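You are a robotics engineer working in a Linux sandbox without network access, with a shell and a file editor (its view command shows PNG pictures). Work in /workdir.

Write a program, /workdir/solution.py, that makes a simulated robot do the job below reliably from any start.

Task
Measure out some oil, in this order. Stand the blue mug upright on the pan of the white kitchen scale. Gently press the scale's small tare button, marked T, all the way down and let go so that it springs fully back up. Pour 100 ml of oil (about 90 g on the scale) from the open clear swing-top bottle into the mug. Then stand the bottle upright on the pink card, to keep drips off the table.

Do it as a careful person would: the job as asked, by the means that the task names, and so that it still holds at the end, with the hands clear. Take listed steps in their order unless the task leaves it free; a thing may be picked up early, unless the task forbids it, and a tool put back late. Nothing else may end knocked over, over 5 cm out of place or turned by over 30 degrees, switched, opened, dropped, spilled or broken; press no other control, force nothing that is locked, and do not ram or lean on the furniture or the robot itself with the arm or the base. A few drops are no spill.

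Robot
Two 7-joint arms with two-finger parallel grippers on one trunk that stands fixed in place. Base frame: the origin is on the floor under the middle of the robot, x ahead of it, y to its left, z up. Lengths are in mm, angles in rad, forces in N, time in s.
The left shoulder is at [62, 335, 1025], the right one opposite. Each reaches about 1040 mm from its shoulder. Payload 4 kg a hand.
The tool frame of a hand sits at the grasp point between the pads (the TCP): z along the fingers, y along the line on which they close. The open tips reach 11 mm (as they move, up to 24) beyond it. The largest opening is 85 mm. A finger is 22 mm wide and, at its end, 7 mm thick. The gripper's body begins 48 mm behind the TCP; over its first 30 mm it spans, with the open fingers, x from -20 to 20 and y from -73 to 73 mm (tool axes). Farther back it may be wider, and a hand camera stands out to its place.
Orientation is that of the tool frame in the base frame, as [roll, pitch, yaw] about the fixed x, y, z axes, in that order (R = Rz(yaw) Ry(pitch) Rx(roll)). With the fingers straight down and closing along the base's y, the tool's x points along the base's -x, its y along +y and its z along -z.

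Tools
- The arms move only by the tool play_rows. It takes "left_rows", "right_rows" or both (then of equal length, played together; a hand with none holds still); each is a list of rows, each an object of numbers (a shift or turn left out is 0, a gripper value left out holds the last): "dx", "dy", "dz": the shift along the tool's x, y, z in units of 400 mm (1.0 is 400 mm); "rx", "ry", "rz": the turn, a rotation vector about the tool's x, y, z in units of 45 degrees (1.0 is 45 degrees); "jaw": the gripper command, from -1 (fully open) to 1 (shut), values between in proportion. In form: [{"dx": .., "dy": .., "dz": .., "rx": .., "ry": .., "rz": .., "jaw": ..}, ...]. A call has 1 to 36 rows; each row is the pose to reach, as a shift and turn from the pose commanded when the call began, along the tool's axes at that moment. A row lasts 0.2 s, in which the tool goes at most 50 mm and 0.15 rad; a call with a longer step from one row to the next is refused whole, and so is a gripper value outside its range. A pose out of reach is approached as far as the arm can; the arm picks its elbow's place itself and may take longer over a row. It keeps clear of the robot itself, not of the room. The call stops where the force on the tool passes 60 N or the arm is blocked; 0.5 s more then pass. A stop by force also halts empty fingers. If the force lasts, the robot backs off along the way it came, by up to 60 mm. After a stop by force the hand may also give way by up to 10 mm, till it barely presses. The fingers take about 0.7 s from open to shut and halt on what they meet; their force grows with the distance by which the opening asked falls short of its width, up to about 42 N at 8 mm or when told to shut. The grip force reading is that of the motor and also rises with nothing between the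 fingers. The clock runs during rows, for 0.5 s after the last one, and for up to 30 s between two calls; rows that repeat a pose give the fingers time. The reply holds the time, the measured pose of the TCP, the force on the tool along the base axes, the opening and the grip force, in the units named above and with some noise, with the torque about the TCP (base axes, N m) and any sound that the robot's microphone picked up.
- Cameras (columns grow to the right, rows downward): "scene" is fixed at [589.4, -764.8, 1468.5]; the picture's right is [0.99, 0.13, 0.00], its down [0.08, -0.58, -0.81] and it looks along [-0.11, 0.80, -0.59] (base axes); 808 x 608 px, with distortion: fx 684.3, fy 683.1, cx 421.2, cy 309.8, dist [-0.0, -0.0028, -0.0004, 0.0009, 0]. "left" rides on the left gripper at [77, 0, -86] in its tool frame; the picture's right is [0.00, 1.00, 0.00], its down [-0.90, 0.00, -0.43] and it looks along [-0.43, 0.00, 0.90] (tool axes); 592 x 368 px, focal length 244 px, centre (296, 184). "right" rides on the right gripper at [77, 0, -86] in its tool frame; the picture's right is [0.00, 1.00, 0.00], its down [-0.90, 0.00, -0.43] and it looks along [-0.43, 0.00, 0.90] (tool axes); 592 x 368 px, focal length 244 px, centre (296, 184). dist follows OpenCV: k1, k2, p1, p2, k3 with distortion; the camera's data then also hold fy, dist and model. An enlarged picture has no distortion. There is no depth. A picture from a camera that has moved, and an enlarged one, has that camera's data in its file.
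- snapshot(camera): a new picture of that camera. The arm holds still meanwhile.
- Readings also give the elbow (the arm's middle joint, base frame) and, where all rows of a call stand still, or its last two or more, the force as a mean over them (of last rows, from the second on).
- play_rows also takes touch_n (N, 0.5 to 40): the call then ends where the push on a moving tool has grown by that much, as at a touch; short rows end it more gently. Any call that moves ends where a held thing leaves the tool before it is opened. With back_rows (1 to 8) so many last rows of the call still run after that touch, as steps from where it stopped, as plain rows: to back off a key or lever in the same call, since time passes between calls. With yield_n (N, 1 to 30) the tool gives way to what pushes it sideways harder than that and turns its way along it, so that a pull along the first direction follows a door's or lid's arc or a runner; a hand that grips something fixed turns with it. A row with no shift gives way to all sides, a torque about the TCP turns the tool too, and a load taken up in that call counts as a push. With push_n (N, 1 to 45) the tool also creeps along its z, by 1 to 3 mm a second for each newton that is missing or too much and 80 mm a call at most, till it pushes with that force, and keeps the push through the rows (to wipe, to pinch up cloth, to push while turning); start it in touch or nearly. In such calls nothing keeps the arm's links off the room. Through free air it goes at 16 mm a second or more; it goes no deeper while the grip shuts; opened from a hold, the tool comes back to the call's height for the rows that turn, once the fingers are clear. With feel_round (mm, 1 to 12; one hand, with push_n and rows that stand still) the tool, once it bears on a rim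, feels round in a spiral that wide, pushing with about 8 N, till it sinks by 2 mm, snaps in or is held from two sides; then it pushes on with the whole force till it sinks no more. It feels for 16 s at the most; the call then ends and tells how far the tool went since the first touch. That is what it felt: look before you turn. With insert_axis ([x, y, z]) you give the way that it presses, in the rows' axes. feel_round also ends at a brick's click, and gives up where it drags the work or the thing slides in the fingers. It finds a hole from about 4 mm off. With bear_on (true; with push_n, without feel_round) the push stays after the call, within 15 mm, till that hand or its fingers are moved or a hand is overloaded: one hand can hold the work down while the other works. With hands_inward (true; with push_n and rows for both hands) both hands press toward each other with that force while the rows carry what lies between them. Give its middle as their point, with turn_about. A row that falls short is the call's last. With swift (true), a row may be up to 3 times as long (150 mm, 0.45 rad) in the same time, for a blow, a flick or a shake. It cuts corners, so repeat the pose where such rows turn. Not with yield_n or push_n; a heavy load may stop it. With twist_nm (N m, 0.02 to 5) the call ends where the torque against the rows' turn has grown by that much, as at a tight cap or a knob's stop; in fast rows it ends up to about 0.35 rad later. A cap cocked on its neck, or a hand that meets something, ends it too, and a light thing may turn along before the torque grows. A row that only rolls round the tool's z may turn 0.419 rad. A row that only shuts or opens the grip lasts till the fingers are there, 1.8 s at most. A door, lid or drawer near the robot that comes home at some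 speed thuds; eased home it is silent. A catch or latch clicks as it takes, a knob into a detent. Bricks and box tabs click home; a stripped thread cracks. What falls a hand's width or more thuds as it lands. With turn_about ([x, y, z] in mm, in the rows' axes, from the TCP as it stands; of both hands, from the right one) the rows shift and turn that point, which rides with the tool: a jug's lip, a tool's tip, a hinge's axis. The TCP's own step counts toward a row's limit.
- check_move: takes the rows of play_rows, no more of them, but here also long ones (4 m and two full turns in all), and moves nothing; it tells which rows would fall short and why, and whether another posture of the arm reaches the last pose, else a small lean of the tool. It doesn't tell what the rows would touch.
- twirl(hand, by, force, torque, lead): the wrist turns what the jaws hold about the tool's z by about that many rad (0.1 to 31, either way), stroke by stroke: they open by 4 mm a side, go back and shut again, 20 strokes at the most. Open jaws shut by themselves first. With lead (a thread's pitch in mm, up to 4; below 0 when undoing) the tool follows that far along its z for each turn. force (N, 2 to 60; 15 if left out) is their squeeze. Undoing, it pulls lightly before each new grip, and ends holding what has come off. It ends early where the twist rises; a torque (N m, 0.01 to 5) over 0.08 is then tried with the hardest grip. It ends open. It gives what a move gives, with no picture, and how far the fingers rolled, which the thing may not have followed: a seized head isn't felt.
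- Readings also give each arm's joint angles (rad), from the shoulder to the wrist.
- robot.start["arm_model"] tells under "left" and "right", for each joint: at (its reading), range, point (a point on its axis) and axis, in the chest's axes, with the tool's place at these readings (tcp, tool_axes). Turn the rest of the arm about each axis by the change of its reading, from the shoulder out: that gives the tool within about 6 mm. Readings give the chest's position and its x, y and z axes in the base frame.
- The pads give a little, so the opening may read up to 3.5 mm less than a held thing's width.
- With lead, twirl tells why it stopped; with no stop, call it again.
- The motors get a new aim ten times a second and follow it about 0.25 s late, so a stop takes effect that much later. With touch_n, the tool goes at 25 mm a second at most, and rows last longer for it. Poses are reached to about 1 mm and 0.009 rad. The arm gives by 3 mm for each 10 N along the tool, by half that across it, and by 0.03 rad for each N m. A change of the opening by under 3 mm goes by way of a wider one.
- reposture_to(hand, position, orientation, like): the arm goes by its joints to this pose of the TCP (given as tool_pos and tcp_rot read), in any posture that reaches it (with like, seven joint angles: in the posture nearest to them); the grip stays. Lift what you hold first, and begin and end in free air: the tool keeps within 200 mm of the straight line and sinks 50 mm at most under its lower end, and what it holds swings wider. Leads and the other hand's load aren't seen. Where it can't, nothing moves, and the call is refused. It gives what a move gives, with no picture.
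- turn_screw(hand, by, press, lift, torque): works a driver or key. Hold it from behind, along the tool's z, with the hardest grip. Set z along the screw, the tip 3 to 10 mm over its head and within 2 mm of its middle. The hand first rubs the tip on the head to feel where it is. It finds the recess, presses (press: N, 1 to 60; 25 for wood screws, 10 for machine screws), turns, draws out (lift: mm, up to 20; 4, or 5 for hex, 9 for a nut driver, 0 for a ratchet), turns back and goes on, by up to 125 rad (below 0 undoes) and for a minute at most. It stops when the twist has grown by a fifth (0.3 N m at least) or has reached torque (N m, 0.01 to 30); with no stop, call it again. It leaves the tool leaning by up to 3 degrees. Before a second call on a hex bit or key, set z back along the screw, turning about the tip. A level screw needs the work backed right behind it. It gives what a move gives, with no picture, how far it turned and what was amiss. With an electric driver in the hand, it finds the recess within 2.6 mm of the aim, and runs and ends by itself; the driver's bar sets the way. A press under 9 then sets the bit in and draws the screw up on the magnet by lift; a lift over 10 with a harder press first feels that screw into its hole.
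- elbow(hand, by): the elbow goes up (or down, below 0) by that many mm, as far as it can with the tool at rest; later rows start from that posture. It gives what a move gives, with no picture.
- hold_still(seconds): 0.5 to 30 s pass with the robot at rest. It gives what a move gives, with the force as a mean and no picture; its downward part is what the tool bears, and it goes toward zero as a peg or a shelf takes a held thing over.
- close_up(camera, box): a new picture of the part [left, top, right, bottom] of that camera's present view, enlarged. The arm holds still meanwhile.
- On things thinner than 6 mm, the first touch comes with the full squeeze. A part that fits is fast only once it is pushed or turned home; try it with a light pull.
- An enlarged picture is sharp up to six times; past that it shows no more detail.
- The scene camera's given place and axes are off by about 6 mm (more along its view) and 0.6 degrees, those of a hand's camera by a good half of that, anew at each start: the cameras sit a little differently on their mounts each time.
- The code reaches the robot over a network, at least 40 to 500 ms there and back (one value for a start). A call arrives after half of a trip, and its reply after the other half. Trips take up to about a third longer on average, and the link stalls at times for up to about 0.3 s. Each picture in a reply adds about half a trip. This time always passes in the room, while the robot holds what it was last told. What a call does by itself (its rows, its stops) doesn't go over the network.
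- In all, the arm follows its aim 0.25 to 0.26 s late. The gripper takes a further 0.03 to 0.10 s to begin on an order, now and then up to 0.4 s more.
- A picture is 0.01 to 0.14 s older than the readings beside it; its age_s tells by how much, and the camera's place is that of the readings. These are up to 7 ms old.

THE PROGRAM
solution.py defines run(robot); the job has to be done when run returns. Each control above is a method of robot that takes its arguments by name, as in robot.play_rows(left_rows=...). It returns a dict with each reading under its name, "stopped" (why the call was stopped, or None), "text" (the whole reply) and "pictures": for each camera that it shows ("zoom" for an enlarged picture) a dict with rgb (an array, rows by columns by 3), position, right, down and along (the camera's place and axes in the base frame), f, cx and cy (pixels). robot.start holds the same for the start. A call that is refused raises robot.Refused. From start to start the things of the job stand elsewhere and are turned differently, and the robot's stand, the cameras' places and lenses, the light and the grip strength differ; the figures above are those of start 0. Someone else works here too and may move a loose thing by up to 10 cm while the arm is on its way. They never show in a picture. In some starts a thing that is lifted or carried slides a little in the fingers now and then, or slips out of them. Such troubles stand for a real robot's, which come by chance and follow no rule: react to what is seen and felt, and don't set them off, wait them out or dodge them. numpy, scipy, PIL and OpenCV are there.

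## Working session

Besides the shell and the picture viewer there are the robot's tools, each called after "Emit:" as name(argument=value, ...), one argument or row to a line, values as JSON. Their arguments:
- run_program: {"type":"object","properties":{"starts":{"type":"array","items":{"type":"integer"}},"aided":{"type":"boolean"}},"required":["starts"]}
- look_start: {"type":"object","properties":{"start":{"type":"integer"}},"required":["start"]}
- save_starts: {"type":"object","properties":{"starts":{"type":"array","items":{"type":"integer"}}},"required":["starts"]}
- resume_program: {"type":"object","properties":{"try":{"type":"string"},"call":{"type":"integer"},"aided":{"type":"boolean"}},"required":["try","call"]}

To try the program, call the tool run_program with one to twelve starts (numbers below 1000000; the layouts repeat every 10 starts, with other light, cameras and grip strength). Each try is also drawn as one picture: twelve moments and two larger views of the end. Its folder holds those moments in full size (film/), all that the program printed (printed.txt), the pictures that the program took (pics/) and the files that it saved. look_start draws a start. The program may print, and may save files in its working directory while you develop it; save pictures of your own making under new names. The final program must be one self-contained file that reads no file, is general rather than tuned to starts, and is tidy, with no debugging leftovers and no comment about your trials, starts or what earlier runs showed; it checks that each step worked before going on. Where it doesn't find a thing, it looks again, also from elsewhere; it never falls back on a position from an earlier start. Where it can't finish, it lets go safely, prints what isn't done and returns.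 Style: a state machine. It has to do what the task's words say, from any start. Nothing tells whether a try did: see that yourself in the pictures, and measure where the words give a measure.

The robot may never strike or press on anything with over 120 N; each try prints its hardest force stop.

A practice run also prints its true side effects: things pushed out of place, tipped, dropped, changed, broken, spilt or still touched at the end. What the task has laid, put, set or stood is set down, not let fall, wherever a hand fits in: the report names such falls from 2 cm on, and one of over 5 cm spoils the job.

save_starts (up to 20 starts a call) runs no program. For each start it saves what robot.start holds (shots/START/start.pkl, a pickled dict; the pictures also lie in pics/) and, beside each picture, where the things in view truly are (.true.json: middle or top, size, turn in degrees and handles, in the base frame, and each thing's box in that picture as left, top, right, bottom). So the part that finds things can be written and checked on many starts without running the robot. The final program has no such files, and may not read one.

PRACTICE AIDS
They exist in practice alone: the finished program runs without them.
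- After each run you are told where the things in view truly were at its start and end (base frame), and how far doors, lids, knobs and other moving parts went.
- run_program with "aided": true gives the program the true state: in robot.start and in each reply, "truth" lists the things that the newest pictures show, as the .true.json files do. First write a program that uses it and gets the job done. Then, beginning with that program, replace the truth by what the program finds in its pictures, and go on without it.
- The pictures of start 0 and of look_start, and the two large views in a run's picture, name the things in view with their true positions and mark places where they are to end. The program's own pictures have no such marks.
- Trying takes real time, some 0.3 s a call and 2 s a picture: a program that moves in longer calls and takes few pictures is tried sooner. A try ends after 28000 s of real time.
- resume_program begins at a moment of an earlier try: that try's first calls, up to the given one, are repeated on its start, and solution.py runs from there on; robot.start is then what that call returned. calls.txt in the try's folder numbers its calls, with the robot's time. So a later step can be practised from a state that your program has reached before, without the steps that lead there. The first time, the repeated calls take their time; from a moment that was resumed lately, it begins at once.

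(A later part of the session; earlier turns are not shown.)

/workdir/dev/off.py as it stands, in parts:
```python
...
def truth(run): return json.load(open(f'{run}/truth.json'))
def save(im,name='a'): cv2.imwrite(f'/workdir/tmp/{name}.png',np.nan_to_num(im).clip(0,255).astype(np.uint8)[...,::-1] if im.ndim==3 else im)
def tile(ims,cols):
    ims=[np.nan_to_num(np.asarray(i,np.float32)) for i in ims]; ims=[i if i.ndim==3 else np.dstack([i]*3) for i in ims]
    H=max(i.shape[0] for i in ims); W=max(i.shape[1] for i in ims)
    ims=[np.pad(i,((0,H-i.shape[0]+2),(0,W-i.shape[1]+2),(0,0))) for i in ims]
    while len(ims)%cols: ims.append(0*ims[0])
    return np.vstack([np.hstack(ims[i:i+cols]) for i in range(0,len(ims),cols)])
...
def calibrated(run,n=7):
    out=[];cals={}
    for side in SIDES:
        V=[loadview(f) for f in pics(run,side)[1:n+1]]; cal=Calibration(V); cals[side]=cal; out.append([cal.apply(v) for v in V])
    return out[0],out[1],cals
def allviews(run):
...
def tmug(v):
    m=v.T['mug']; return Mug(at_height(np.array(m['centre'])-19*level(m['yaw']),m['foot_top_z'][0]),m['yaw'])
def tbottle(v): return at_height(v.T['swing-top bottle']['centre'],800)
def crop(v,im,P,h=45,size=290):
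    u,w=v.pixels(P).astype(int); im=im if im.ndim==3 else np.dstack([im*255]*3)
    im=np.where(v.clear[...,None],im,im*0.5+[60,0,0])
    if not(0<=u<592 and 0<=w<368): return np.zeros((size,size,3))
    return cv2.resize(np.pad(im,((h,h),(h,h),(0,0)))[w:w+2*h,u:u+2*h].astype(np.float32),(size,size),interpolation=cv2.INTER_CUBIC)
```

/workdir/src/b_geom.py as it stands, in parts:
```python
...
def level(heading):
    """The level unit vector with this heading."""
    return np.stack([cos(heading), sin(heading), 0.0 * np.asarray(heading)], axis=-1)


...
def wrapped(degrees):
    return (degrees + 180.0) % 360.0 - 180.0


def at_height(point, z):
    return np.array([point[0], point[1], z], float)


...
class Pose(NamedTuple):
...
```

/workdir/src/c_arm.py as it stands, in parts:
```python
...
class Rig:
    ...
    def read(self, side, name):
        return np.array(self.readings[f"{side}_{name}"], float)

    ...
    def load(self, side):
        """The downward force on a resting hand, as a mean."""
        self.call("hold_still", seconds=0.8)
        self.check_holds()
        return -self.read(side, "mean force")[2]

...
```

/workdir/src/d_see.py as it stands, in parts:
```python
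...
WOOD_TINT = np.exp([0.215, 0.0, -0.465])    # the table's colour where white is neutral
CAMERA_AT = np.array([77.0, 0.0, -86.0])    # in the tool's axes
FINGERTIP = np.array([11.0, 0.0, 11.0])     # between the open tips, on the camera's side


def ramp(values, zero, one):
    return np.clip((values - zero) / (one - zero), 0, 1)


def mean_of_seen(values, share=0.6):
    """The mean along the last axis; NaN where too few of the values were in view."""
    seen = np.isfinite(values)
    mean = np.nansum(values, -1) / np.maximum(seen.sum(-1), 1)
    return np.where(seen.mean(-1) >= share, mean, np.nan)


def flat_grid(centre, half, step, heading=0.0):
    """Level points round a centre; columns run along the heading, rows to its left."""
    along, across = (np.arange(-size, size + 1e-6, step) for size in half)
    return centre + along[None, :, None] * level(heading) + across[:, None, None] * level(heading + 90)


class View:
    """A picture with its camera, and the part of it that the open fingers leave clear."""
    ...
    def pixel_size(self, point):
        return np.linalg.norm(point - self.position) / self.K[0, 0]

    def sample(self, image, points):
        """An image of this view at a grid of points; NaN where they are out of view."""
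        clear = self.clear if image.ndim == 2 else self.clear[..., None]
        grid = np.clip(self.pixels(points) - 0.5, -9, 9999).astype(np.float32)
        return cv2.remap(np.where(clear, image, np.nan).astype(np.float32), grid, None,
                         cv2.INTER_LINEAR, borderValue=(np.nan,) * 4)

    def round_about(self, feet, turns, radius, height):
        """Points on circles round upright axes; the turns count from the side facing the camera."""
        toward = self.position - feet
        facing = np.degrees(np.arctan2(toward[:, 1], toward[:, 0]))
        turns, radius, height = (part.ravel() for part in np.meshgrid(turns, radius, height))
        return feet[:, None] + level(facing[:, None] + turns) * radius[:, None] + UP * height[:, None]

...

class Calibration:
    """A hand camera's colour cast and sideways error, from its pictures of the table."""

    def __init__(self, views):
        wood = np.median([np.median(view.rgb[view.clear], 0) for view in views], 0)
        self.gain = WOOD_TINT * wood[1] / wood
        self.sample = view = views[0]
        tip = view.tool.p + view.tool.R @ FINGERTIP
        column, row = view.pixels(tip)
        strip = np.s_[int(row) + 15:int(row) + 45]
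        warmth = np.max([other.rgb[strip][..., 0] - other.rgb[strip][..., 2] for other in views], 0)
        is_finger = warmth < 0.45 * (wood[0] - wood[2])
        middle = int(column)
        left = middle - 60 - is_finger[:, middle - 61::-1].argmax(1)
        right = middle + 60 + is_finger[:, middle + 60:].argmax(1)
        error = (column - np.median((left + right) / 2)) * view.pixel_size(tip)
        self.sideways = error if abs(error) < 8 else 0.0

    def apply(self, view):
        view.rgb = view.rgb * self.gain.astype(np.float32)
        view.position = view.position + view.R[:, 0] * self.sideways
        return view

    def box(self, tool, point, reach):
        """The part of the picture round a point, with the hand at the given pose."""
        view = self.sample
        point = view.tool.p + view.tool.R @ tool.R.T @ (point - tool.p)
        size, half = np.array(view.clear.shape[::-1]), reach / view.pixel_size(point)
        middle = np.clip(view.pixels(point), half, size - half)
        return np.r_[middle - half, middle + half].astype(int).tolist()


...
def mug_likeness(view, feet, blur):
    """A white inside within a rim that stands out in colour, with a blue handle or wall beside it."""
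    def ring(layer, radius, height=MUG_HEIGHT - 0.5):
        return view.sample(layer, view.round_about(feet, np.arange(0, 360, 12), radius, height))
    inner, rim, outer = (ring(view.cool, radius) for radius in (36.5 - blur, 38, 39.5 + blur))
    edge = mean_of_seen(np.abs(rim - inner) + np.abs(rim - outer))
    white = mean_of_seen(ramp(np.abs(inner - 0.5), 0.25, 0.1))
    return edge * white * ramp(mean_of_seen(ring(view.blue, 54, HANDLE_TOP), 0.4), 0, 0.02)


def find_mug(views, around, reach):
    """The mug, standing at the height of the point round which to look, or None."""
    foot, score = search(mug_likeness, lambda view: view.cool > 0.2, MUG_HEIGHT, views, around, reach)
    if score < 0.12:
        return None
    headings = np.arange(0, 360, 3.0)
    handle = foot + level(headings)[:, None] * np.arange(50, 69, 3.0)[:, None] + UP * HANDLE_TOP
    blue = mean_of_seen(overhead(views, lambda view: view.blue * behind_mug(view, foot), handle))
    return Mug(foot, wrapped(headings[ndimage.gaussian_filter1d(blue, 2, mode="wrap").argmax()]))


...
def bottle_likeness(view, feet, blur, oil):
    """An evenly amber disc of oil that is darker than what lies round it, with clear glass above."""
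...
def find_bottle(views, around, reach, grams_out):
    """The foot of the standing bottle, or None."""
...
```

View /workdir/tmp/a.png

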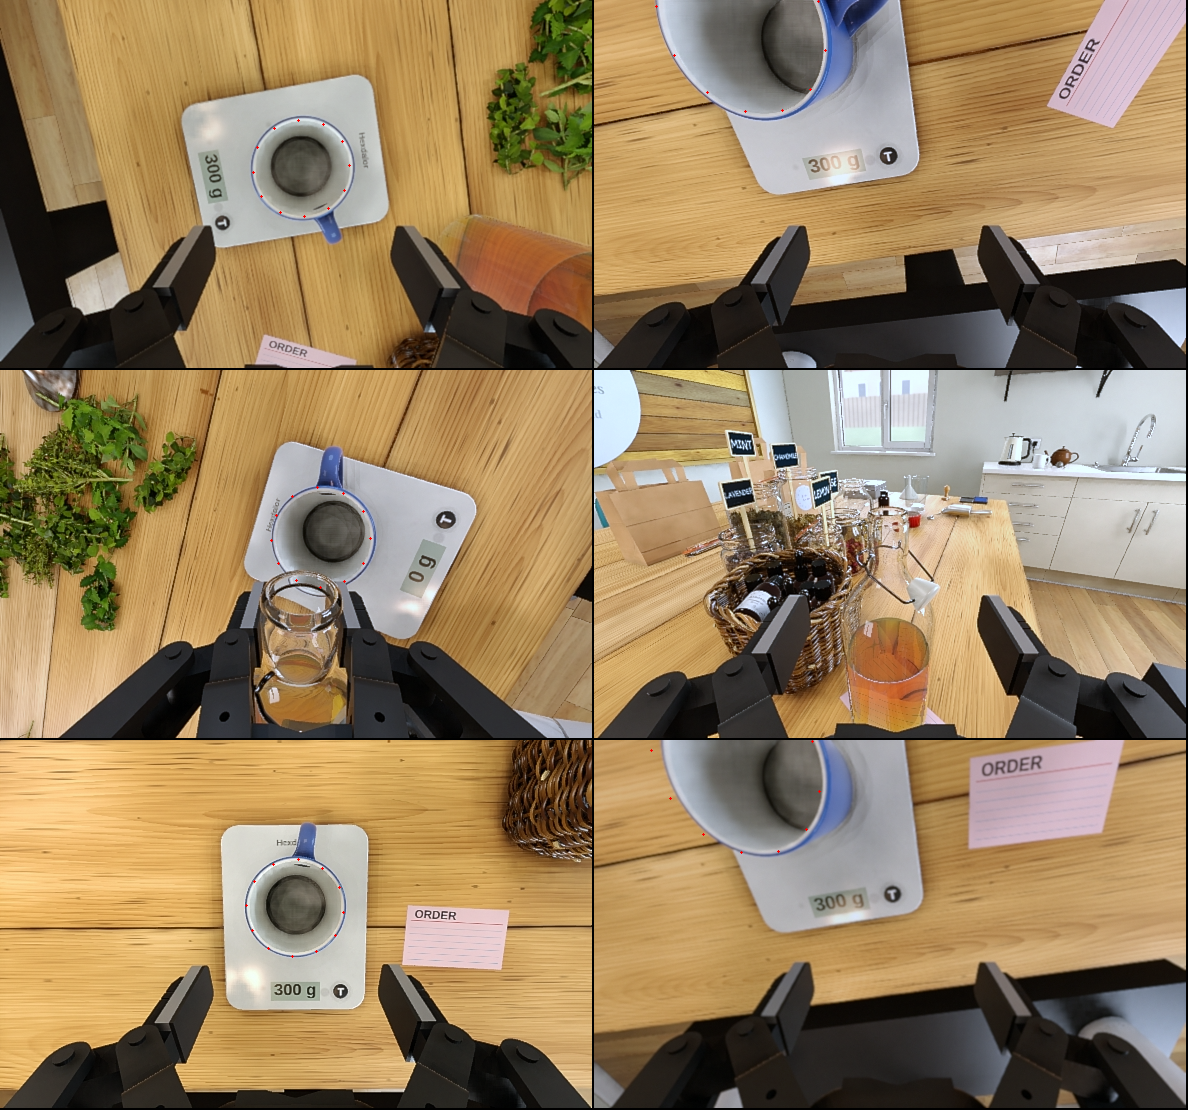

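```bash
cd /workdir && python - <<'E'
import re
s=open('src/d_see.py').read()
a=s.index('class Calibration:'); b=s.index('    def box(self')
s=s[:a]+'''class Calibration:
    """A hand camera's colour cast, from the table, and its error of place, from the open fingertips."""

    def __init__(self, views):
        wood = np.median([np.median(view.rgb[view.clear], 0) for view in views], 0)
        self.gain = (WOOD_TINT * wood[1] / wood).astype(np.float32)
        self.sample = view = views[0]
        behind = np.max([other.rgb[..., 0] - other.rgb[..., 2] for other in views], 0)
        behind = ndimage.gaussian_filter(np.clip(behind / (wood[0] - wood[2]), 0, 1), 1.0)
        edges = np.concatenate([FINGER_EDGES, FINGER_EDGES * (1, -1, 1)])
        edges = view.tool.p + edges @ view.tool.R.T
        self.shift = np.zeros(3)
        for step in (2.0, 0.6, 0.2):
            shifts = self.shift + step * np.array(list(itertools.product(range(-6, 7), repeat=3)))
            pixels = view.pixels(edges - (shifts @ view.R.T)[:, None, None]) - 0.5
            values = ndimage.map_coordinates(behind, (pixels[..., 1], pixels[..., 0]), order=1)
            self.shift = shifts[(values[..., 1] - values[..., 0]).sum(1).argmax()]

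    def apply(self, view):
        view.rgb = view.rgb * self.gain
        view.position = view.position + view.R @ self.shift
        return view

'''+s[b:]
s=s.replace('''FINGERTIP = np.array([11.0, 0.0, 11.0])     # between the open tips, on the camera's side
''','''FINGERTIP = np.array([11.0, 0.0, 11.0])     # between the open tips, on the camera's side
# Pairs of points just inside and outside an open fingertip's outline.
FINGER_EDGES = np.array([[(10, y, 10), (12, y, 12)] for y in np.linspace(44.5, 47.5, 8)]
                        + [[(x, 43.5, 11), (x, 41.5, 11)] for x in np.linspace(-8, 8, 8)])
''')
open('src/d_see.py','w').write(s)
E
cat > dev/t16.py <<'E'
exec(open('/workdir/dev/off.py').read())
S=[];ims=[]
for run in sorted(glob.glob('runs/01[345]*')):
    t=time.time(); L,R,c=calibrated(run); print(run[-11:],c['left'].shift,c['right'].shift,round(time.time()-t,2)); S+=[c['left'].shift,c['right'].shift]
    if run[-2:] in('46','30','33') and len(ims)<8:
      for v in (L[3],R[3]):
        e=np.concatenate([FINGER_EDGES, FINGER_EDGES * (1, -1, 1)]).mean(1); p=v.pixels(v.tool.p+e@v.tool.R.T)
        im=cv2.resize(v.rgb[200:300,170:420],None,fx=3,fy=3,interpolation=cv2.INTER_CUBIC)
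        for q in p: cv2.circle(im,((q-[170,200])*3).astype(int).tolist(),1,(0,255,255),-1)
        ims.append(im)
print(np.mean(S,0),np.std(S,0)); save(tile(ims,2))
E
python dev/t16.py
```

```text
013_start30 [ 1.2 -2.   3.2] [ 3.  -1.2 -0.8] 1.57
013_start31 [ 2.2 -0.6  7.8] [-0.2  0.4  0.8] 1.43
013_start33 [ 3.2 -6.   1.4] [-2.4 -2.4  3.4] 0.68
013_start34 [-0.2 -7.4 -7.6] [ 0.4 -3.2 -1.6] 0.66
013_start35 [-3.2  0.8 -0.6] [-1.2  2.6  2.2] 0.61
013_start36 [-2.2 -2.2 -1.6] [ 1.4 -5.4 -0.2] 0.54
013_start37 [-1.6 -5.2  5.6] [-0.2  0.8  6.4] 0.49
013_start39 [-3.2 -2.6  2.8] [ 0.4 -2.6  5. ] 0.67
014_start40 [-1.8 -2.2 -0.4] [-3.6 -1.2  4.6] 0.62
014_start46 [-2.2 -1.4 -5.8] [ 0.2 -2.  -2.4] 0.58
015_start40 [-1.8 -2.2 -0.4] [-3.6 -1.2  4.6] 0.45
015_start46 [-2.2 -1.4 -5.6] [ 0.2 -2.  -2.2] 0.47
[-0.7 -2.1  0.8] [2.  2.2 3.9]
```

View /workdir/tmp/a.png

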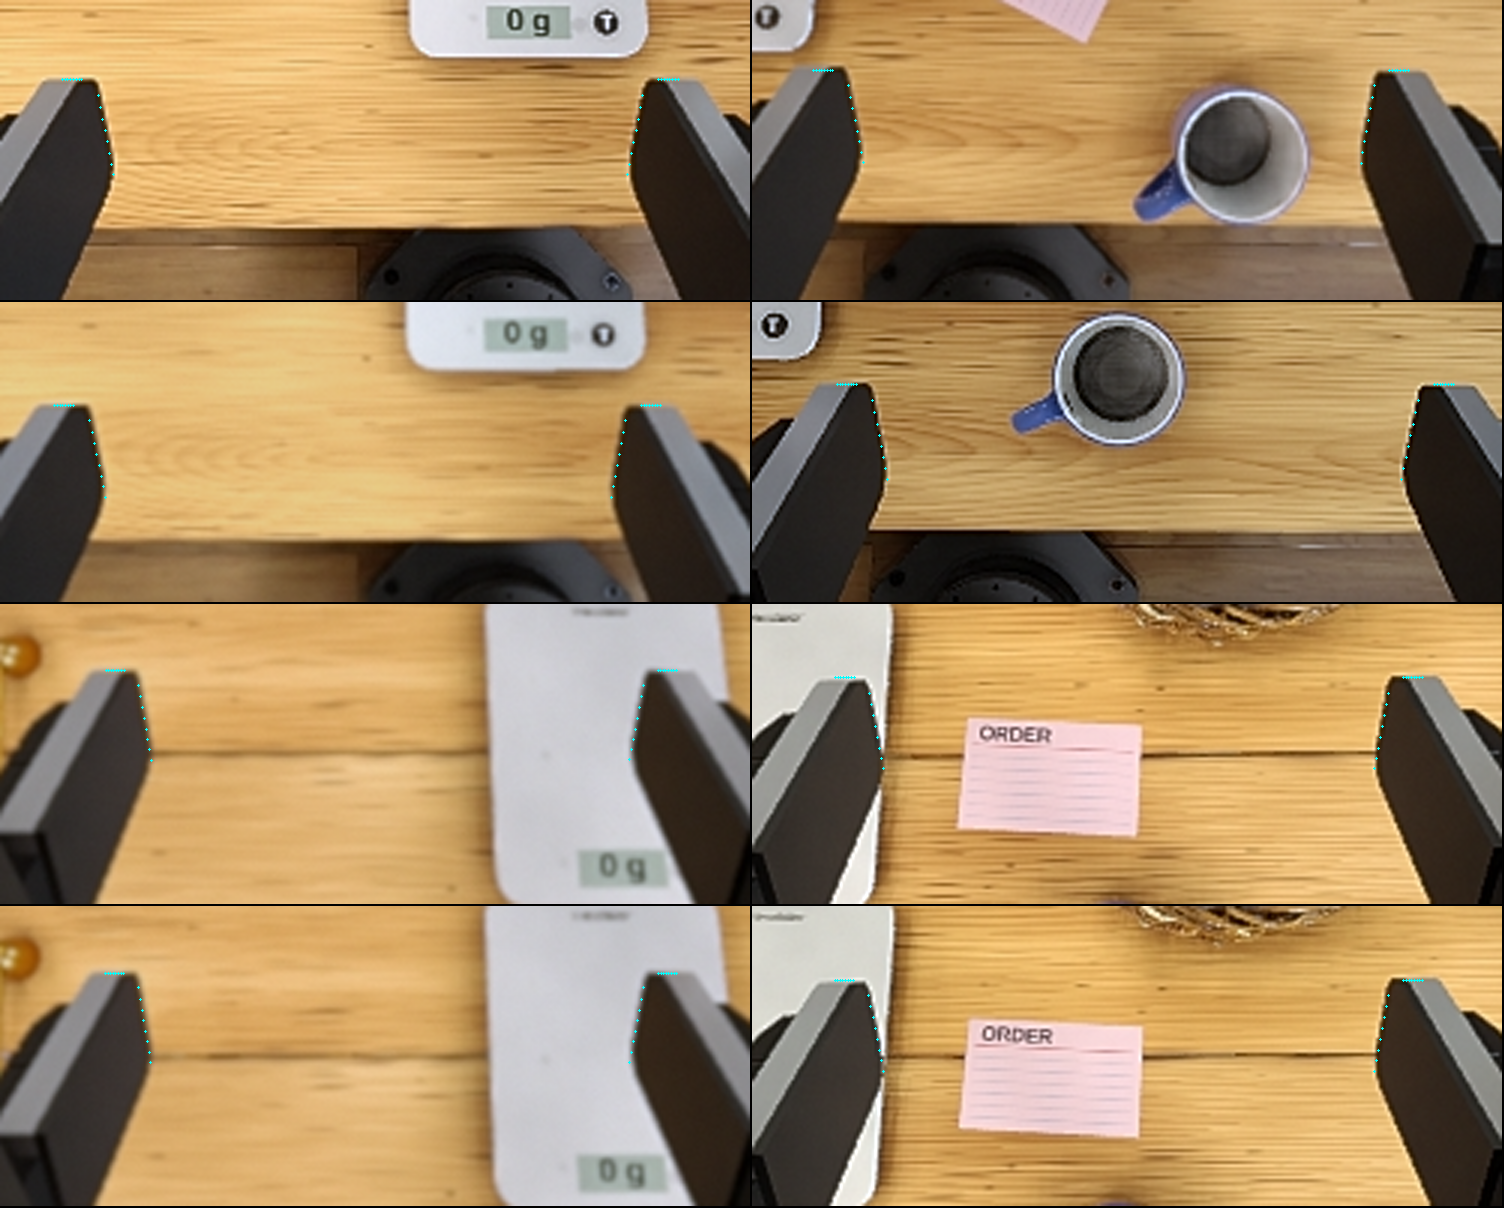

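```bash
cd /workdir && cat > dev/t17.py <<'E'
exec(open('/workdir/dev/off.py').read())
import pickle
np.set_printoptions(precision=3)
for s in range(4):
    st=pickle.load(open(f'shots/{s}/start.pkl','rb'))
    for side in SIDES:
        p=Pose(np.array(st[side+'_tool_pos']),Rotation.from_euler('xyz',st[side+'_tcp_rot']).as_matrix()); v=View(st['pictures'][side])
        print(s,side,p.R.T@(v.position-p.p),p.R.T@v.R[:,2],v.K[0,0],v.K[:2,2],v.rgb.shape)
E
python dev/t17.py
```

```text
0 left [ 76.301   1.39  -86.399] [-0.43   0.002  0.903] 243.6 [296. 184.] (368, 592, 3)
0 right [ 77.    -0.38 -86.8 ] [-0.43   0.001  0.903] 243.6 [296. 184.] (368, 592, 3)
1 left [ 76.3    -1.282 -86.499] [-0.43   0.001  0.903] 243.6 [296. 184.] (368, 592, 3)
1 right [ 77.      0.581 -87.   ] [-0.43  -0.     0.903] 243.6 [296. 184.] (368, 592, 3)
2 left [ 76.399  -1.68  -86.299] [-0.431  0.002  0.903] 243.6 [296. 184.] (368, 592, 3)
2 right [ 76.727   0.629 -87.053] [-0.43   0.001  0.903] 243.6 [296. 184.] (368, 592, 3)
3 left [ 75.801   1.204 -86.401] [-0.432  0.001  0.902] 243.6 [296. 184.] (368, 592, 3)
3 right [ 76.8    -0.317 -86.7  ] [-0.431 -0.     0.902] 243.6 [296. 184.] (368, 592, 3)
```

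```bash
cd /workdir && sed -i 's/\[\[(10, y, 10), (12, y, 12)\] for y/[[(8.5, y, 9), (10.5, y, 11)] for y/' src/d_see.py && python - <<'E'
s=open('/workdir/src/d_see.py').read()
s=s.replace('''    edge = mean_of_seen(np.abs(rim - inner) + np.abs(rim - outer))
''','''    edge = mean_of_seen(ramp(np.abs(rim - inner) + np.abs(rim - outer), 0.03, EDGE))
''')
open('/workdir/src/d_see.py','w').write(s)
E
cat > dev/t18.py <<'E'
exec(open('/workdir/dev/off.py').read())
_s=search; SC=[0]
def search(*a):
    r=_s(*a); SC[0]=r[1]; return r
def second(lik,V,true,around,reach,step):
    feet=flat_grid(around,reach,step).reshape(-1,3); sc=np.array([lik(v,feet,max(step/2,v.pixel_size(around))) for v in V]); tot=np.nansum(sc,0)/np.maximum(np.isfinite(sc).sum(0),min(3,len(V)))
    far=np.linalg.norm((feet-true)[:,:2],axis=1)>22; return round(float(tot[far].max()),2),round(float(tot[~far].max()),2)
D={run:allviews(run) for run in ('runs/015_start40','runs/015_start46')}
EDGE=0.3
if len(sys.argv)<2:
  for run,V in D.items():
    for i,v in enumerate(V):
        if v.kind=='snapshot' and abs(v.tool.R[2,2])<0.1 and v.tool.R[2,0]>0.9:
            B=tbottle(v); b=find_bottle([v],B+[11,7,0],(60,60),0 if i<len(V)-3 else 90); print(run[-2:],i,v.side,'bottle',None if b is None else v.tool.R.T@(b-B),round(SC[0],2))
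for EDGE in (1.0,0.4,0.25,0.15):
  print('EDGE',EDGE)
  for run,I in (('runs/015_start40',(14,15,17,39)),('runs/015_start46',(14,15,17,24,42,59,76,92))):
    V=D[run]
    for i in I:
        v=V[i]
        if v.kind!='snapshot' or v.tool.R[2,2]>-0.5: continue
        M=tmug(v); m=find_mug([v],M.foot+[5,3,0],(60,60)); print('  ',run[-2:],i,v.side,'mug',m and (v.tool.R.T@(m.foot-M.foot),round(wrapped(m.handle-M.handle))),round(SC[0],2),second(mug_likeness,[v],M.foot,M.foot+[.7,.6,0],(100,100),2.))
E
python dev/t18.py
```

```text
40 20 right bottle [-0.   1.8  2. ] 0.65
40 21 right bottle [-0.   1.4  0.8] 0.58
40 36 left bottle [-0.   3.6  1.9] 0.63
40 37 left bottle [-0.   2.8  1.9] 0.64
40 91 left bottle [-0.   2.7  2.7] 0.48
46 20 right bottle [-0.   2.7  3. ] 0.64
46 21 right bottle [-0.   1.7  1.4] 0.66
46 22 left bottle [-0.   0.8  5.7] 0.66
46 23 left bottle [-0.   1.1  5.4] 0.66
46 39 left bottle [-0.   1.1  5.4] 0.67
46 40 left bottle [-0.   1.3  5.1] 0.67
46 55 left bottle [-0.   0.8  5.7] 0.69
46 56 left bottle [-0.   1.1  5.2] 0.68
46 72 left bottle [-0.   0.7  5.3] 0.69
46 73 left bottle [-0.   1.4  5.5] 0.67
46 89 left bottle [-0.   0.6  5.1] 0.7
46 90 left bottle [-0.   0.8  4.5] 0.68
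46 141 left bottle [-0.   0.8  6.7] 0.38
EDGE 1.0
   40 14 right mug (array([-0.5,  1.2, -0.2]), 0) 0.4 (0.17, 0.4)
   40 15 right mug (array([0.1, 0.1, 0. ]), 0) 0.51 (0.05, 0.44)
   40 17 right mug (array([-1.3, -0.6, -0.5]), 3) 0.18 (0.1, 0.17)
   40 39 left mug (array([ 0.9,  2.9, -0.5]), 0) 0.3 (0.12, 0.25)
   46 14 right mug (array([2.5, 0.3, 0.9]), 0) 0.44 (0.04, 0.39)
   46 15 right mug (array([2.2, 0.7, 0.8]), 0) 0.52 (0.05, 0.44)
   46 17 right mug (array([2.4, 1.7, 0.9]), 1) 0.23 (0.1, 0.22)
   46 24 left mug (array([-26.7, -33.7,  -8.5]), -47) 0.14 (0.13, 0.11)
   46 42 right mug None 0.0 (0.0, 0.0)
   46 59 right mug None 0.0 (0.0, 0.0)
   46 76 right mug None 0.0 (0.0, 0.0)
   46 92 left mug (array([ 3.5, -0. ,  1. ]), -2) 0.19 (0.12, 0.18)
EDGE 0.4
   40 14 right mug (array([-0.9,  1.1, -0.3]), 0) 0.97 (0.43, 0.97)
   40 15 right mug (array([-0.7, -0. , -0.3]), 0) 0.95 (0.1, 0.8)
   40 17 right mug (array([-1.3, -0.6, -0.5]), 3) 0.44 (0.23, 0.43)
   40 39 left mug (array([ 0.9,  3.1, -0.5]), 0) 0.6 (0.26, 0.54)
   46 14 right mug (array([2.6, 0.1, 0.9]), 0) 1.0 (0.1, 0.8)
   46 15 right mug (array([1.7, 0.3, 0.6]), 0) 0.98 (0.13, 0.96)
   46 17 right mug (array([ 1.4, -1.2,  0.5]), -2) 0.56 (0.23, 0.54)
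   46 24 left mug (array([-23.7, -33.4,  -6.7]), -47) 0.33 (0.32, 0.25)
   46 42 right mug None 0.0 (0.0, 0.0)
   46 59 right mug None 0.0 (0.0, 0.0)
   46 76 right mug None 0.0 (0.0, 0.0)
   46 92 left mug (array([3.4, 0.2, 1. ]), -2) 0.48 (0.28, 0.46)
EDGE 0.25
   40 14 right mug (array([-0.4,  1.9, -0.1]), 0) 1.0 (0.53, 1.0)
   40 15 right mug (array([-0.8,  0.4, -0.3]), 0) 1.0 (0.13, 0.94)
   40 17 right mug (array([0.4, 1.8, 0.1]), 0) 0.68 (0.28, 0.64)
   40 39 left mug (array([-0.1,  1. , -0.3]), -3) 0.7 (0.33, 0.66)
   46 14 right mug (array([2.7, 0.7, 1. ]), 0) 1.0 (0.13, 0.9)
   46 15 right mug (array([1.9, 0.4, 0.7]), 0) 1.0 (0.16, 1.0)
   46 17 right mug (array([ 1.4, -1.2,  0.5]), -2) 0.86 (0.28, 0.8)
   46 24 left mug (array([-14.4, -28.4,  -2. ]), -35) 0.44 (0.41, 0.38)
   46 42 right mug None 0.0 (0.0, 0.0)
   46 59 right mug None 0.0 (0.0, 0.0)
   46 76 right mug None 0.0 (0.0, 0.0)
   46 92 left mug (array([3.8, 0.5, 1. ]), 1) 0.62 (0.35, 0.61)
EDGE 0.15
   40 14 right mug (array([0.3, 1.9, 0.1]), 0) 1.0 (0.58, 1.0)
   40 15 right mug (array([-0.2,  0.8, -0.1]), 0) 1.0 (0.17, 0.97)
   40 17 right mug (array([0.9, 1.3, 0.3]), 0) 0.95 (0.31, 0.9)
   40 39 left mug (array([-0.4,  0.9, -0.3]), -3) 0.83 (0.42, 0.82)
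   46 14 right mug (array([2.9, 1.1, 1.1]), 3) 1.0 (0.15, 0.98)
   46 15 right mug (array([2.3, 0.5, 0.9]), 0) 1.0 (0.19, 1.0)
   46 17 right mug (array([ 1.4, -1.2,  0.5]), -2) 0.98 (0.37, 0.93)
   46 24 left mug (array([ 4.5, -0.5,  3. ]), 1) 0.62 (0.52, 0.59)
   46 42 right mug None 0.0 (0.0, 0.0)
   46 59 right mug None 0.0 (0.0, 0.0)
   46 76 right mug None 0.0 (0.0, 0.0)
   46 92 left mug (array([ 1.5, -0.9,  0.7]), -2) 0.75 (0.42, 0.72)
```

```bash
cd /workdir && cat > dev/t19.py <<'E'
exec(open('/workdir/dev/off.py').read())
V=allviews('runs/015_start46'); ims=[]
for i in (24,92,17):
    v=V[i]; M=tmug(v); P=M.foot+UP*95
    ims+=[crop(v,v.rgb,P,90,380),crop(v,v.cool,P,90,380),crop(v,ramp(np.abs(v.cool-.5),.25,.1),P,90,380),crop(v,v.blue,P,90,380)]
save(tile(ims,4))
E
python dev/t19.py
```

```text
(no output)
```

View /workdir/tmp/a.png

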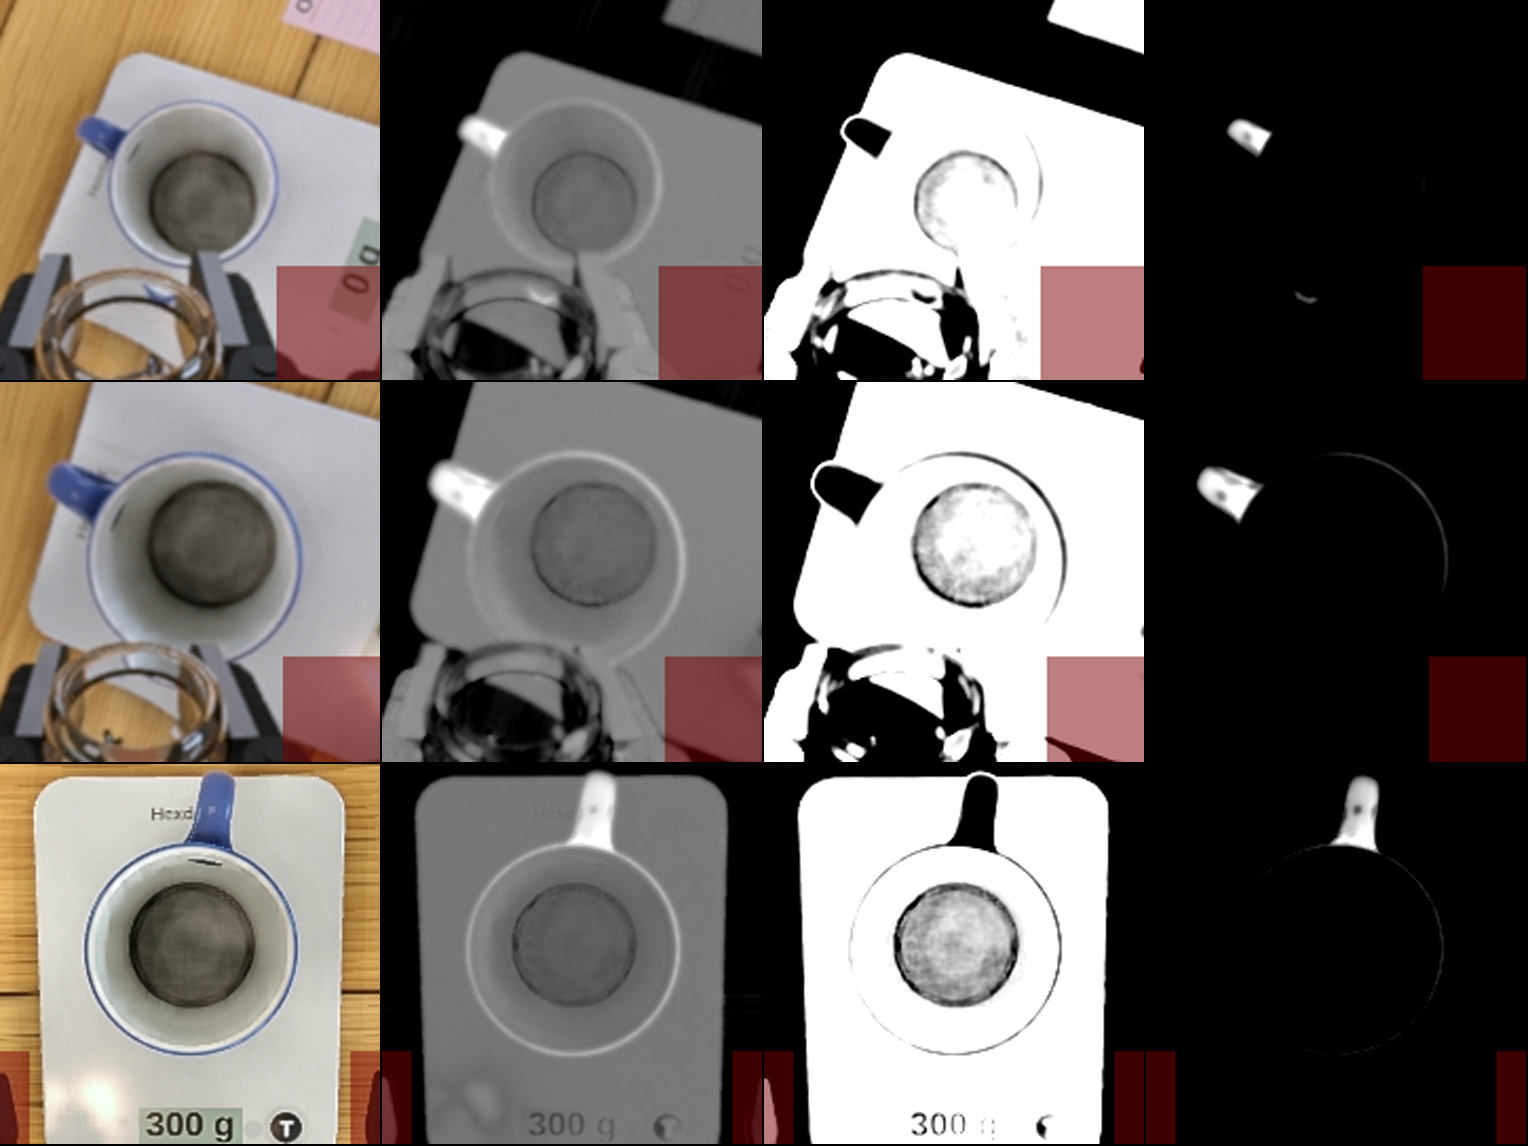

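```bash
cd /workdir && cat > dev/t20.py <<'E'
exec(open('/workdir/dev/t18.py').read().split('D={run')[0])
mid=np.array([700,-50,800.]); reach=(450,560)
def second2(V,true,z):
    feet=flat_grid(at_height(mid,z),reach,7.).reshape(-1,3); sc=np.array([mug_likeness(v,feet,3.5) for v in V]); tot=np.nansum(sc,0)/np.maximum(np.isfinite(sc).sum(0),3)
    far=np.linalg.norm((feet-true)[:,:2],axis=1)>30; return round(float(tot[far].max()),2),feet[far][tot[far].argmax()][:2]
sets=[]
for run in sorted(glob.glob('runs/013*')):
    T=truth(run); L,R,cals=calibrated(run); sets.append((run[-2:],L+R,Mug(at_height(T['mug']['centre'],800)-19*level(T['mug']['yaw']),T['mug']['yaw']),at_height(T['swing-top bottle']['centre'],800)))
V=allviews('runs/015_start46'); sets+=[('46',V[:14],tmug(V[13]),tbottle(V[13])),('46b',V[25:39],tmug(V[38]),tbottle(V[38]))]
V=allviews('runs/015_start40'); sets+=[('40b',V[22:36],tmug(V[35]),tbottle(V[35]))]
for tag,V,M,B in sets:
    row=[]
    for EDGE in (0.2,0.3):
        m=find_mug(V,at_height(mid,M.foot[2]),reach); row+=[m and ((m.foot-M.foot)[:2],round(wrapped(m.handle-M.handle))),round(SC[0],2),second2(V,M.foot,M.foot[2])[0]]
    b=find_bottle(V,mid,reach,0)
    print(tag,*row,'bottle',(b-B)[:2],round(SC[0],2))
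E
python dev/t20.py
```

```text
30 (array([-0.3,  2.2]), 0) 0.99 0.17 (array([-0.3,  1.4]), 0) 0.92 0.16 bottle [ 0.2 -3. ] 0.28
31 (array([1. , 0.8]), 0) 0.96 0.19 (array([1. , 1.6]), 0) 0.89 0.17 bottle [ 1.8 -2.4] 0.32
33 (array([-1. ,  1.3]), -1) 1.0 0.15 (array([-0.3,  0.6]), 2) 0.98 0.13 bottle [-0.3  2.9] 0.38
34 (array([2.7, 0.5]), 0) 0.99 0.16 (array([2.7, 0.5]), 0) 0.95 0.15 bottle [ 2.3 -1. ] 0.37
35 (array([ 2.1, -1.7]), 2) 0.95 0.13 (array([ 2.1, -3.2]), 2) 0.84 0.11 bottle [-0.3 -1.8] 0.42
36 (array([ 3.1, -2.9]), 0) 0.96 0.13 (array([ 3.1, -2.9]), 0) 0.89 0.11 bottle [3.2 2.8] 0.33
37 (array([ 5.4, -2.4]), 5) 0.98 0.17 (array([ 5.4, -3.2]), 5) 0.92 0.14 bottle [-5.8 -3.2] 0.24
39 (array([2.2, 2.5]), -1) 0.92 0.15 (array([2.2, 2.5]), -1) 0.85 0.12 bottle [-0.9  3.9] 0.3
46 (array([ 3.8, -4.5]), 0) 0.94 0.14 (array([ 3.8, -3.7]), 0) 0.86 0.11 bottle [ 4.8 -2.7] 0.35
46b (array([ 3.4, -1.3]), -2) 0.61 0.28 (array([ 4.2, -0.5]), -2) 0.53 0.25 bottle [ 0.  -1.2] 0.58
40b (array([-1.3, -3.8]), 0) 0.77 0.24 (array([-1.3, -3.8]), 0) 0.7 0.21 bottle [-2.8 -5.1] 0.52
```

```bash
cd /workdir && sed -i 's/0.03, EDGE))/0.03, 0.22))/; s/if score < 0.12:/if score < 0.4:/' src/d_see.py && cat > dev/t21.py <<'E'
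exec(open('/workdir/dev/off.py').read())
np.set_printoptions(precision=2)
def parts(view, feet, blur=2, oil=123):
    def ring(layer, radius, height=oil):
        return view.sample(layer, view.round_about(feet, np.arange(0, 360, 10), radius, height))
    inner, outer = (ring(view.shade, OIL_RADIUS + side * (0.5 + blur)) for side in (-1, 1))
    edge = np.nan_to_num(np.clip((inner - outer) / 0.12, -1.5, 1)).mean(1)
    amber = mean_of_seen(ring(view.amber, (18, 34)))
    around = mean_of_seen(ring(view.amber, BOTTLE_RADIUS + 8 + blur, oil + 30), 0.3)
    return np.array([edge,amber,1-around])[:,0]
mid=np.array([700,-50,800.]); reach=(450,560); ims=[]
for run in ('runs/013_start37','runs/013_start30','runs/013_start39'):
    T=truth(run); L,R,cals=calibrated(run); V=L+R; B=at_height(T['swing-top bottle']['centre'],800); b=find_bottle(V,mid,reach,0)
    feet=flat_grid(mid,reach,5.).reshape(-1,3); sc=np.array([bottle_likeness(v,feet,2.5,123) for v in V]); tot=np.nansum(sc,0)/np.maximum(np.isfinite(sc).sum(0),3)
    far=np.linalg.norm((feet-B)[:,:2],axis=1)>60; F=feet[far][tot[far].argmax()]; print(run,F,tot[far].max())
    for P in (b,F):
        print(np.array([parts(v,P[None]) for v in V]).T)
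        if run.endswith('37'): ims+=[crop(v,v.rgb,P+UP*123,50,190) for v in V]
save(tile(ims,7))
E
python dev/t21.py
```

```text
Traceback (most recent call last):
  File "/workdir/dev/t21.py", line 14, in <module>
    feet=flat_grid(mid,reach,5.).reshape(-1,3); sc=np.array([bottle_likeness(v,feet,2.5,123) for v in V]); tot=np.nansum(sc,0)/np.maximum(np.isfinite(sc).sum(0),3)
                                                             ~~~~~~~~~~~~~~~^^^^^^^^^^^^^^^^
  File "<string>", line 265, in bottle_likeness
  File "<string>", line 265, in <genexpr>
  File "<string>", line 264, in ring
  File "<string>", line 59, in sample
cv2.error: OpenCV(4.12.0) /io/opencv/modules/imgproc/src/imgwarp.cpp:1713: error: (-215:Assertion failed) dst.cols < SHRT_MAX && dst.rows < SHRT_MAX && src.cols < SHRT_MAX && src.rows < SHRT_MAX in function 'remap'
```

View /workdir/tmp/a.png

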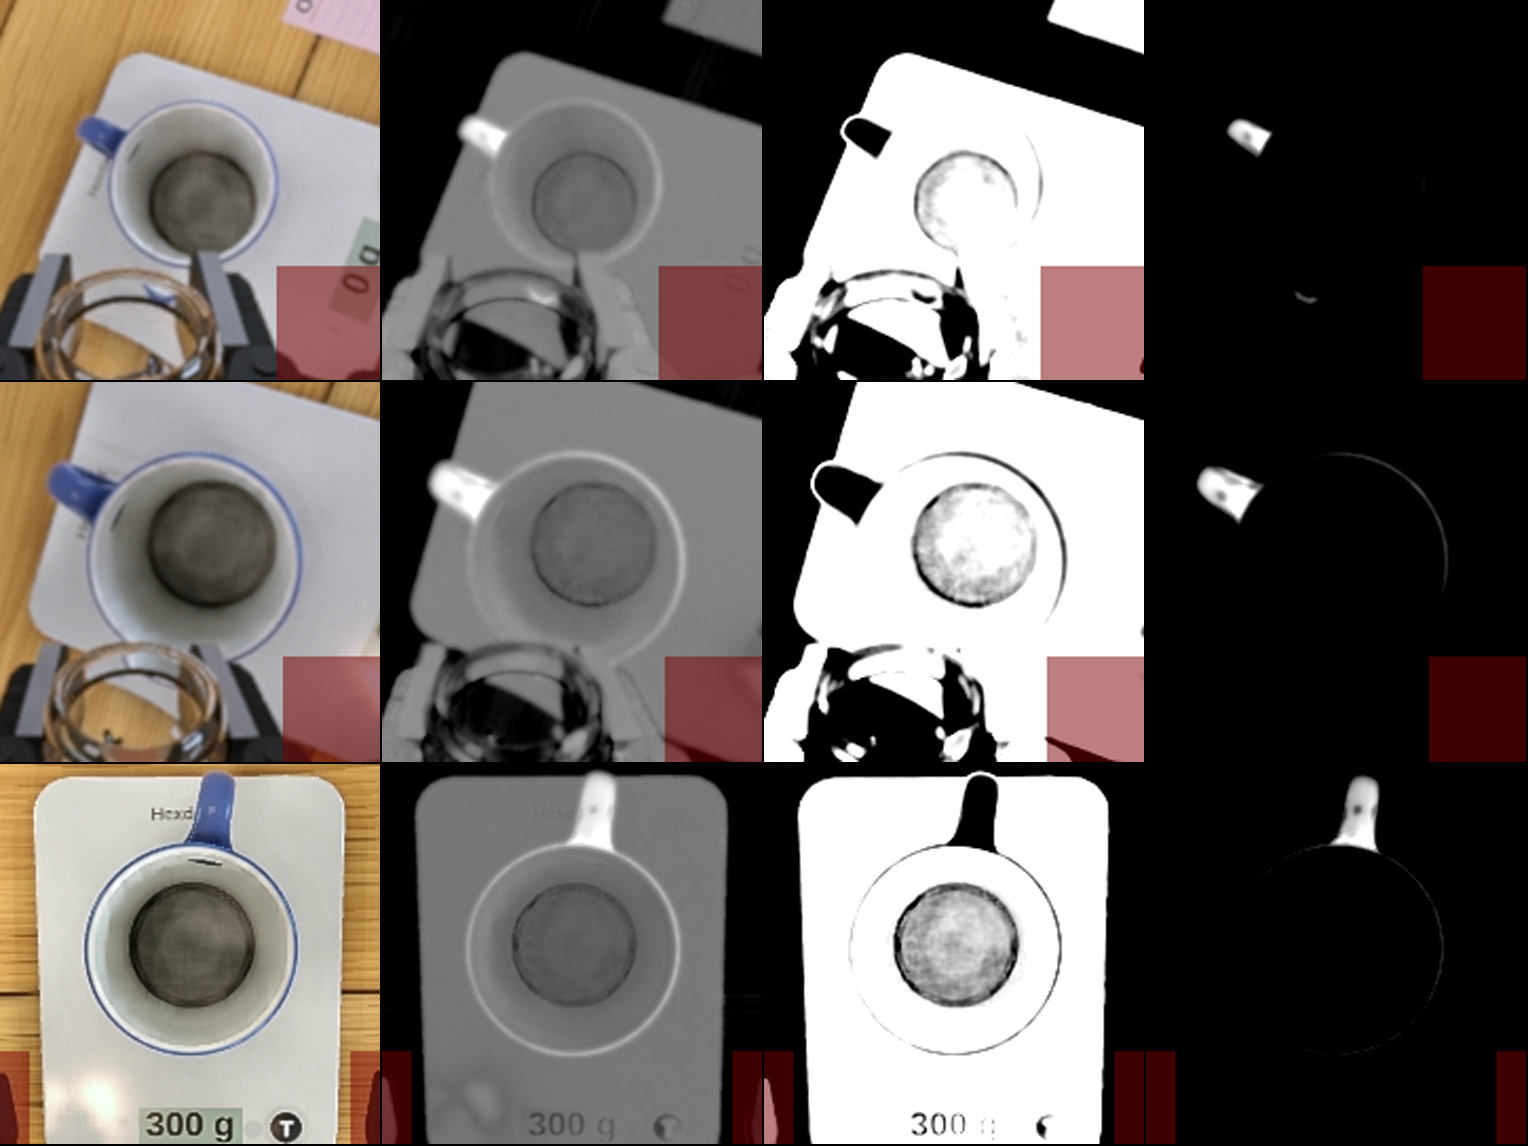

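```bash
cd /workdir && sed -i 's/reach,5\.)/reach,6.)/' dev/t21.py && python dev/t21.py
```

```text
runs/013_start37 [778. -70. 800.] 0.09986306138713047
[[ 0.64  0.89  0.73  0.72  0.5   0.    0.    0.1   0.14 -0.06  0.37  0.28  0.    0.  ]
 [ 0.6   0.65  0.77  0.7   0.83   nan   nan  0.75  0.45  0.44  0.84   nan   nan   nan]
 [ 0.75  0.77  0.8   0.81  0.53   nan   nan  0.98  0.86  0.8   0.75  0.39   nan   nan]]
[[ 0.06  0.13  0.33  0.5   0.26  0.02  0.    0.03 -0.05  0.   -0.08 -0.22  0.    0.  ]
 [ 0.64  0.82  0.99  0.95  0.88   nan   nan  0.08  0.06  0.08  0.17  0.23   nan   nan]
 [ 0.55  0.85  0.81  0.78  0.62   nan   nan  0.81  0.9   0.87  0.72  0.66   nan   nan]]
runs/013_start30 [766.  -4. 800.] 0.11624426139561177
[[0.25 0.51 0.48 0.65 0.55 0.   0.   0.56 0.35 0.42 0.72 0.5  0.   0.  ]
 [0.59 0.66 0.6  0.73 0.83  nan  nan 0.8  0.68 0.65 0.9  0.88  nan  nan]
 [0.76 0.69 0.74 0.79 0.54  nan  nan 0.83 0.8  0.77 0.79 0.56  nan  nan]]
[[ 0.08  0.26  0.32  0.53  0.29  0.1   0.    0.03 -0.12  0.12  0.03  0.14  0.01  0.  ]
 [ 0.52  0.68  0.83  0.92  0.89   nan   nan  0.1   0.1   0.13  0.15  0.17   nan   nan]
 [ 0.7   0.92  0.94  0.82  0.64   nan   nan  0.84  0.89  0.83  0.78  0.76   nan   nan]]
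runs/013_start39 [ 652. -448.  800.] 0.11878658603684289
[[ 0.42  0.84  0.88  0.86  0.82  0.38  0.    0.54 -0.14 -0.11  0.06  0.53  0.28  0.  ]
 [ 0.78  0.8   0.87  0.9   0.78   nan   nan  0.7   0.71  0.35  0.47  0.87   nan   nan]
 [ 0.74  0.76  0.74  0.78  0.71   nan   nan  0.91  0.82  0.8   0.8   0.67   nan   nan]]
[[0.   0.   0.   0.   0.   0.   0.   0.   0.02 0.08 0.29 0.16 0.57 0.31]
 [ nan  nan  nan  nan  nan  nan  nan  nan  nan 0.23 0.25 0.37 0.56 0.55]
 [ nan  nan  nan  nan  nan  nan  nan  nan 0.91 0.94 0.9  0.88 0.87 0.79]]
```

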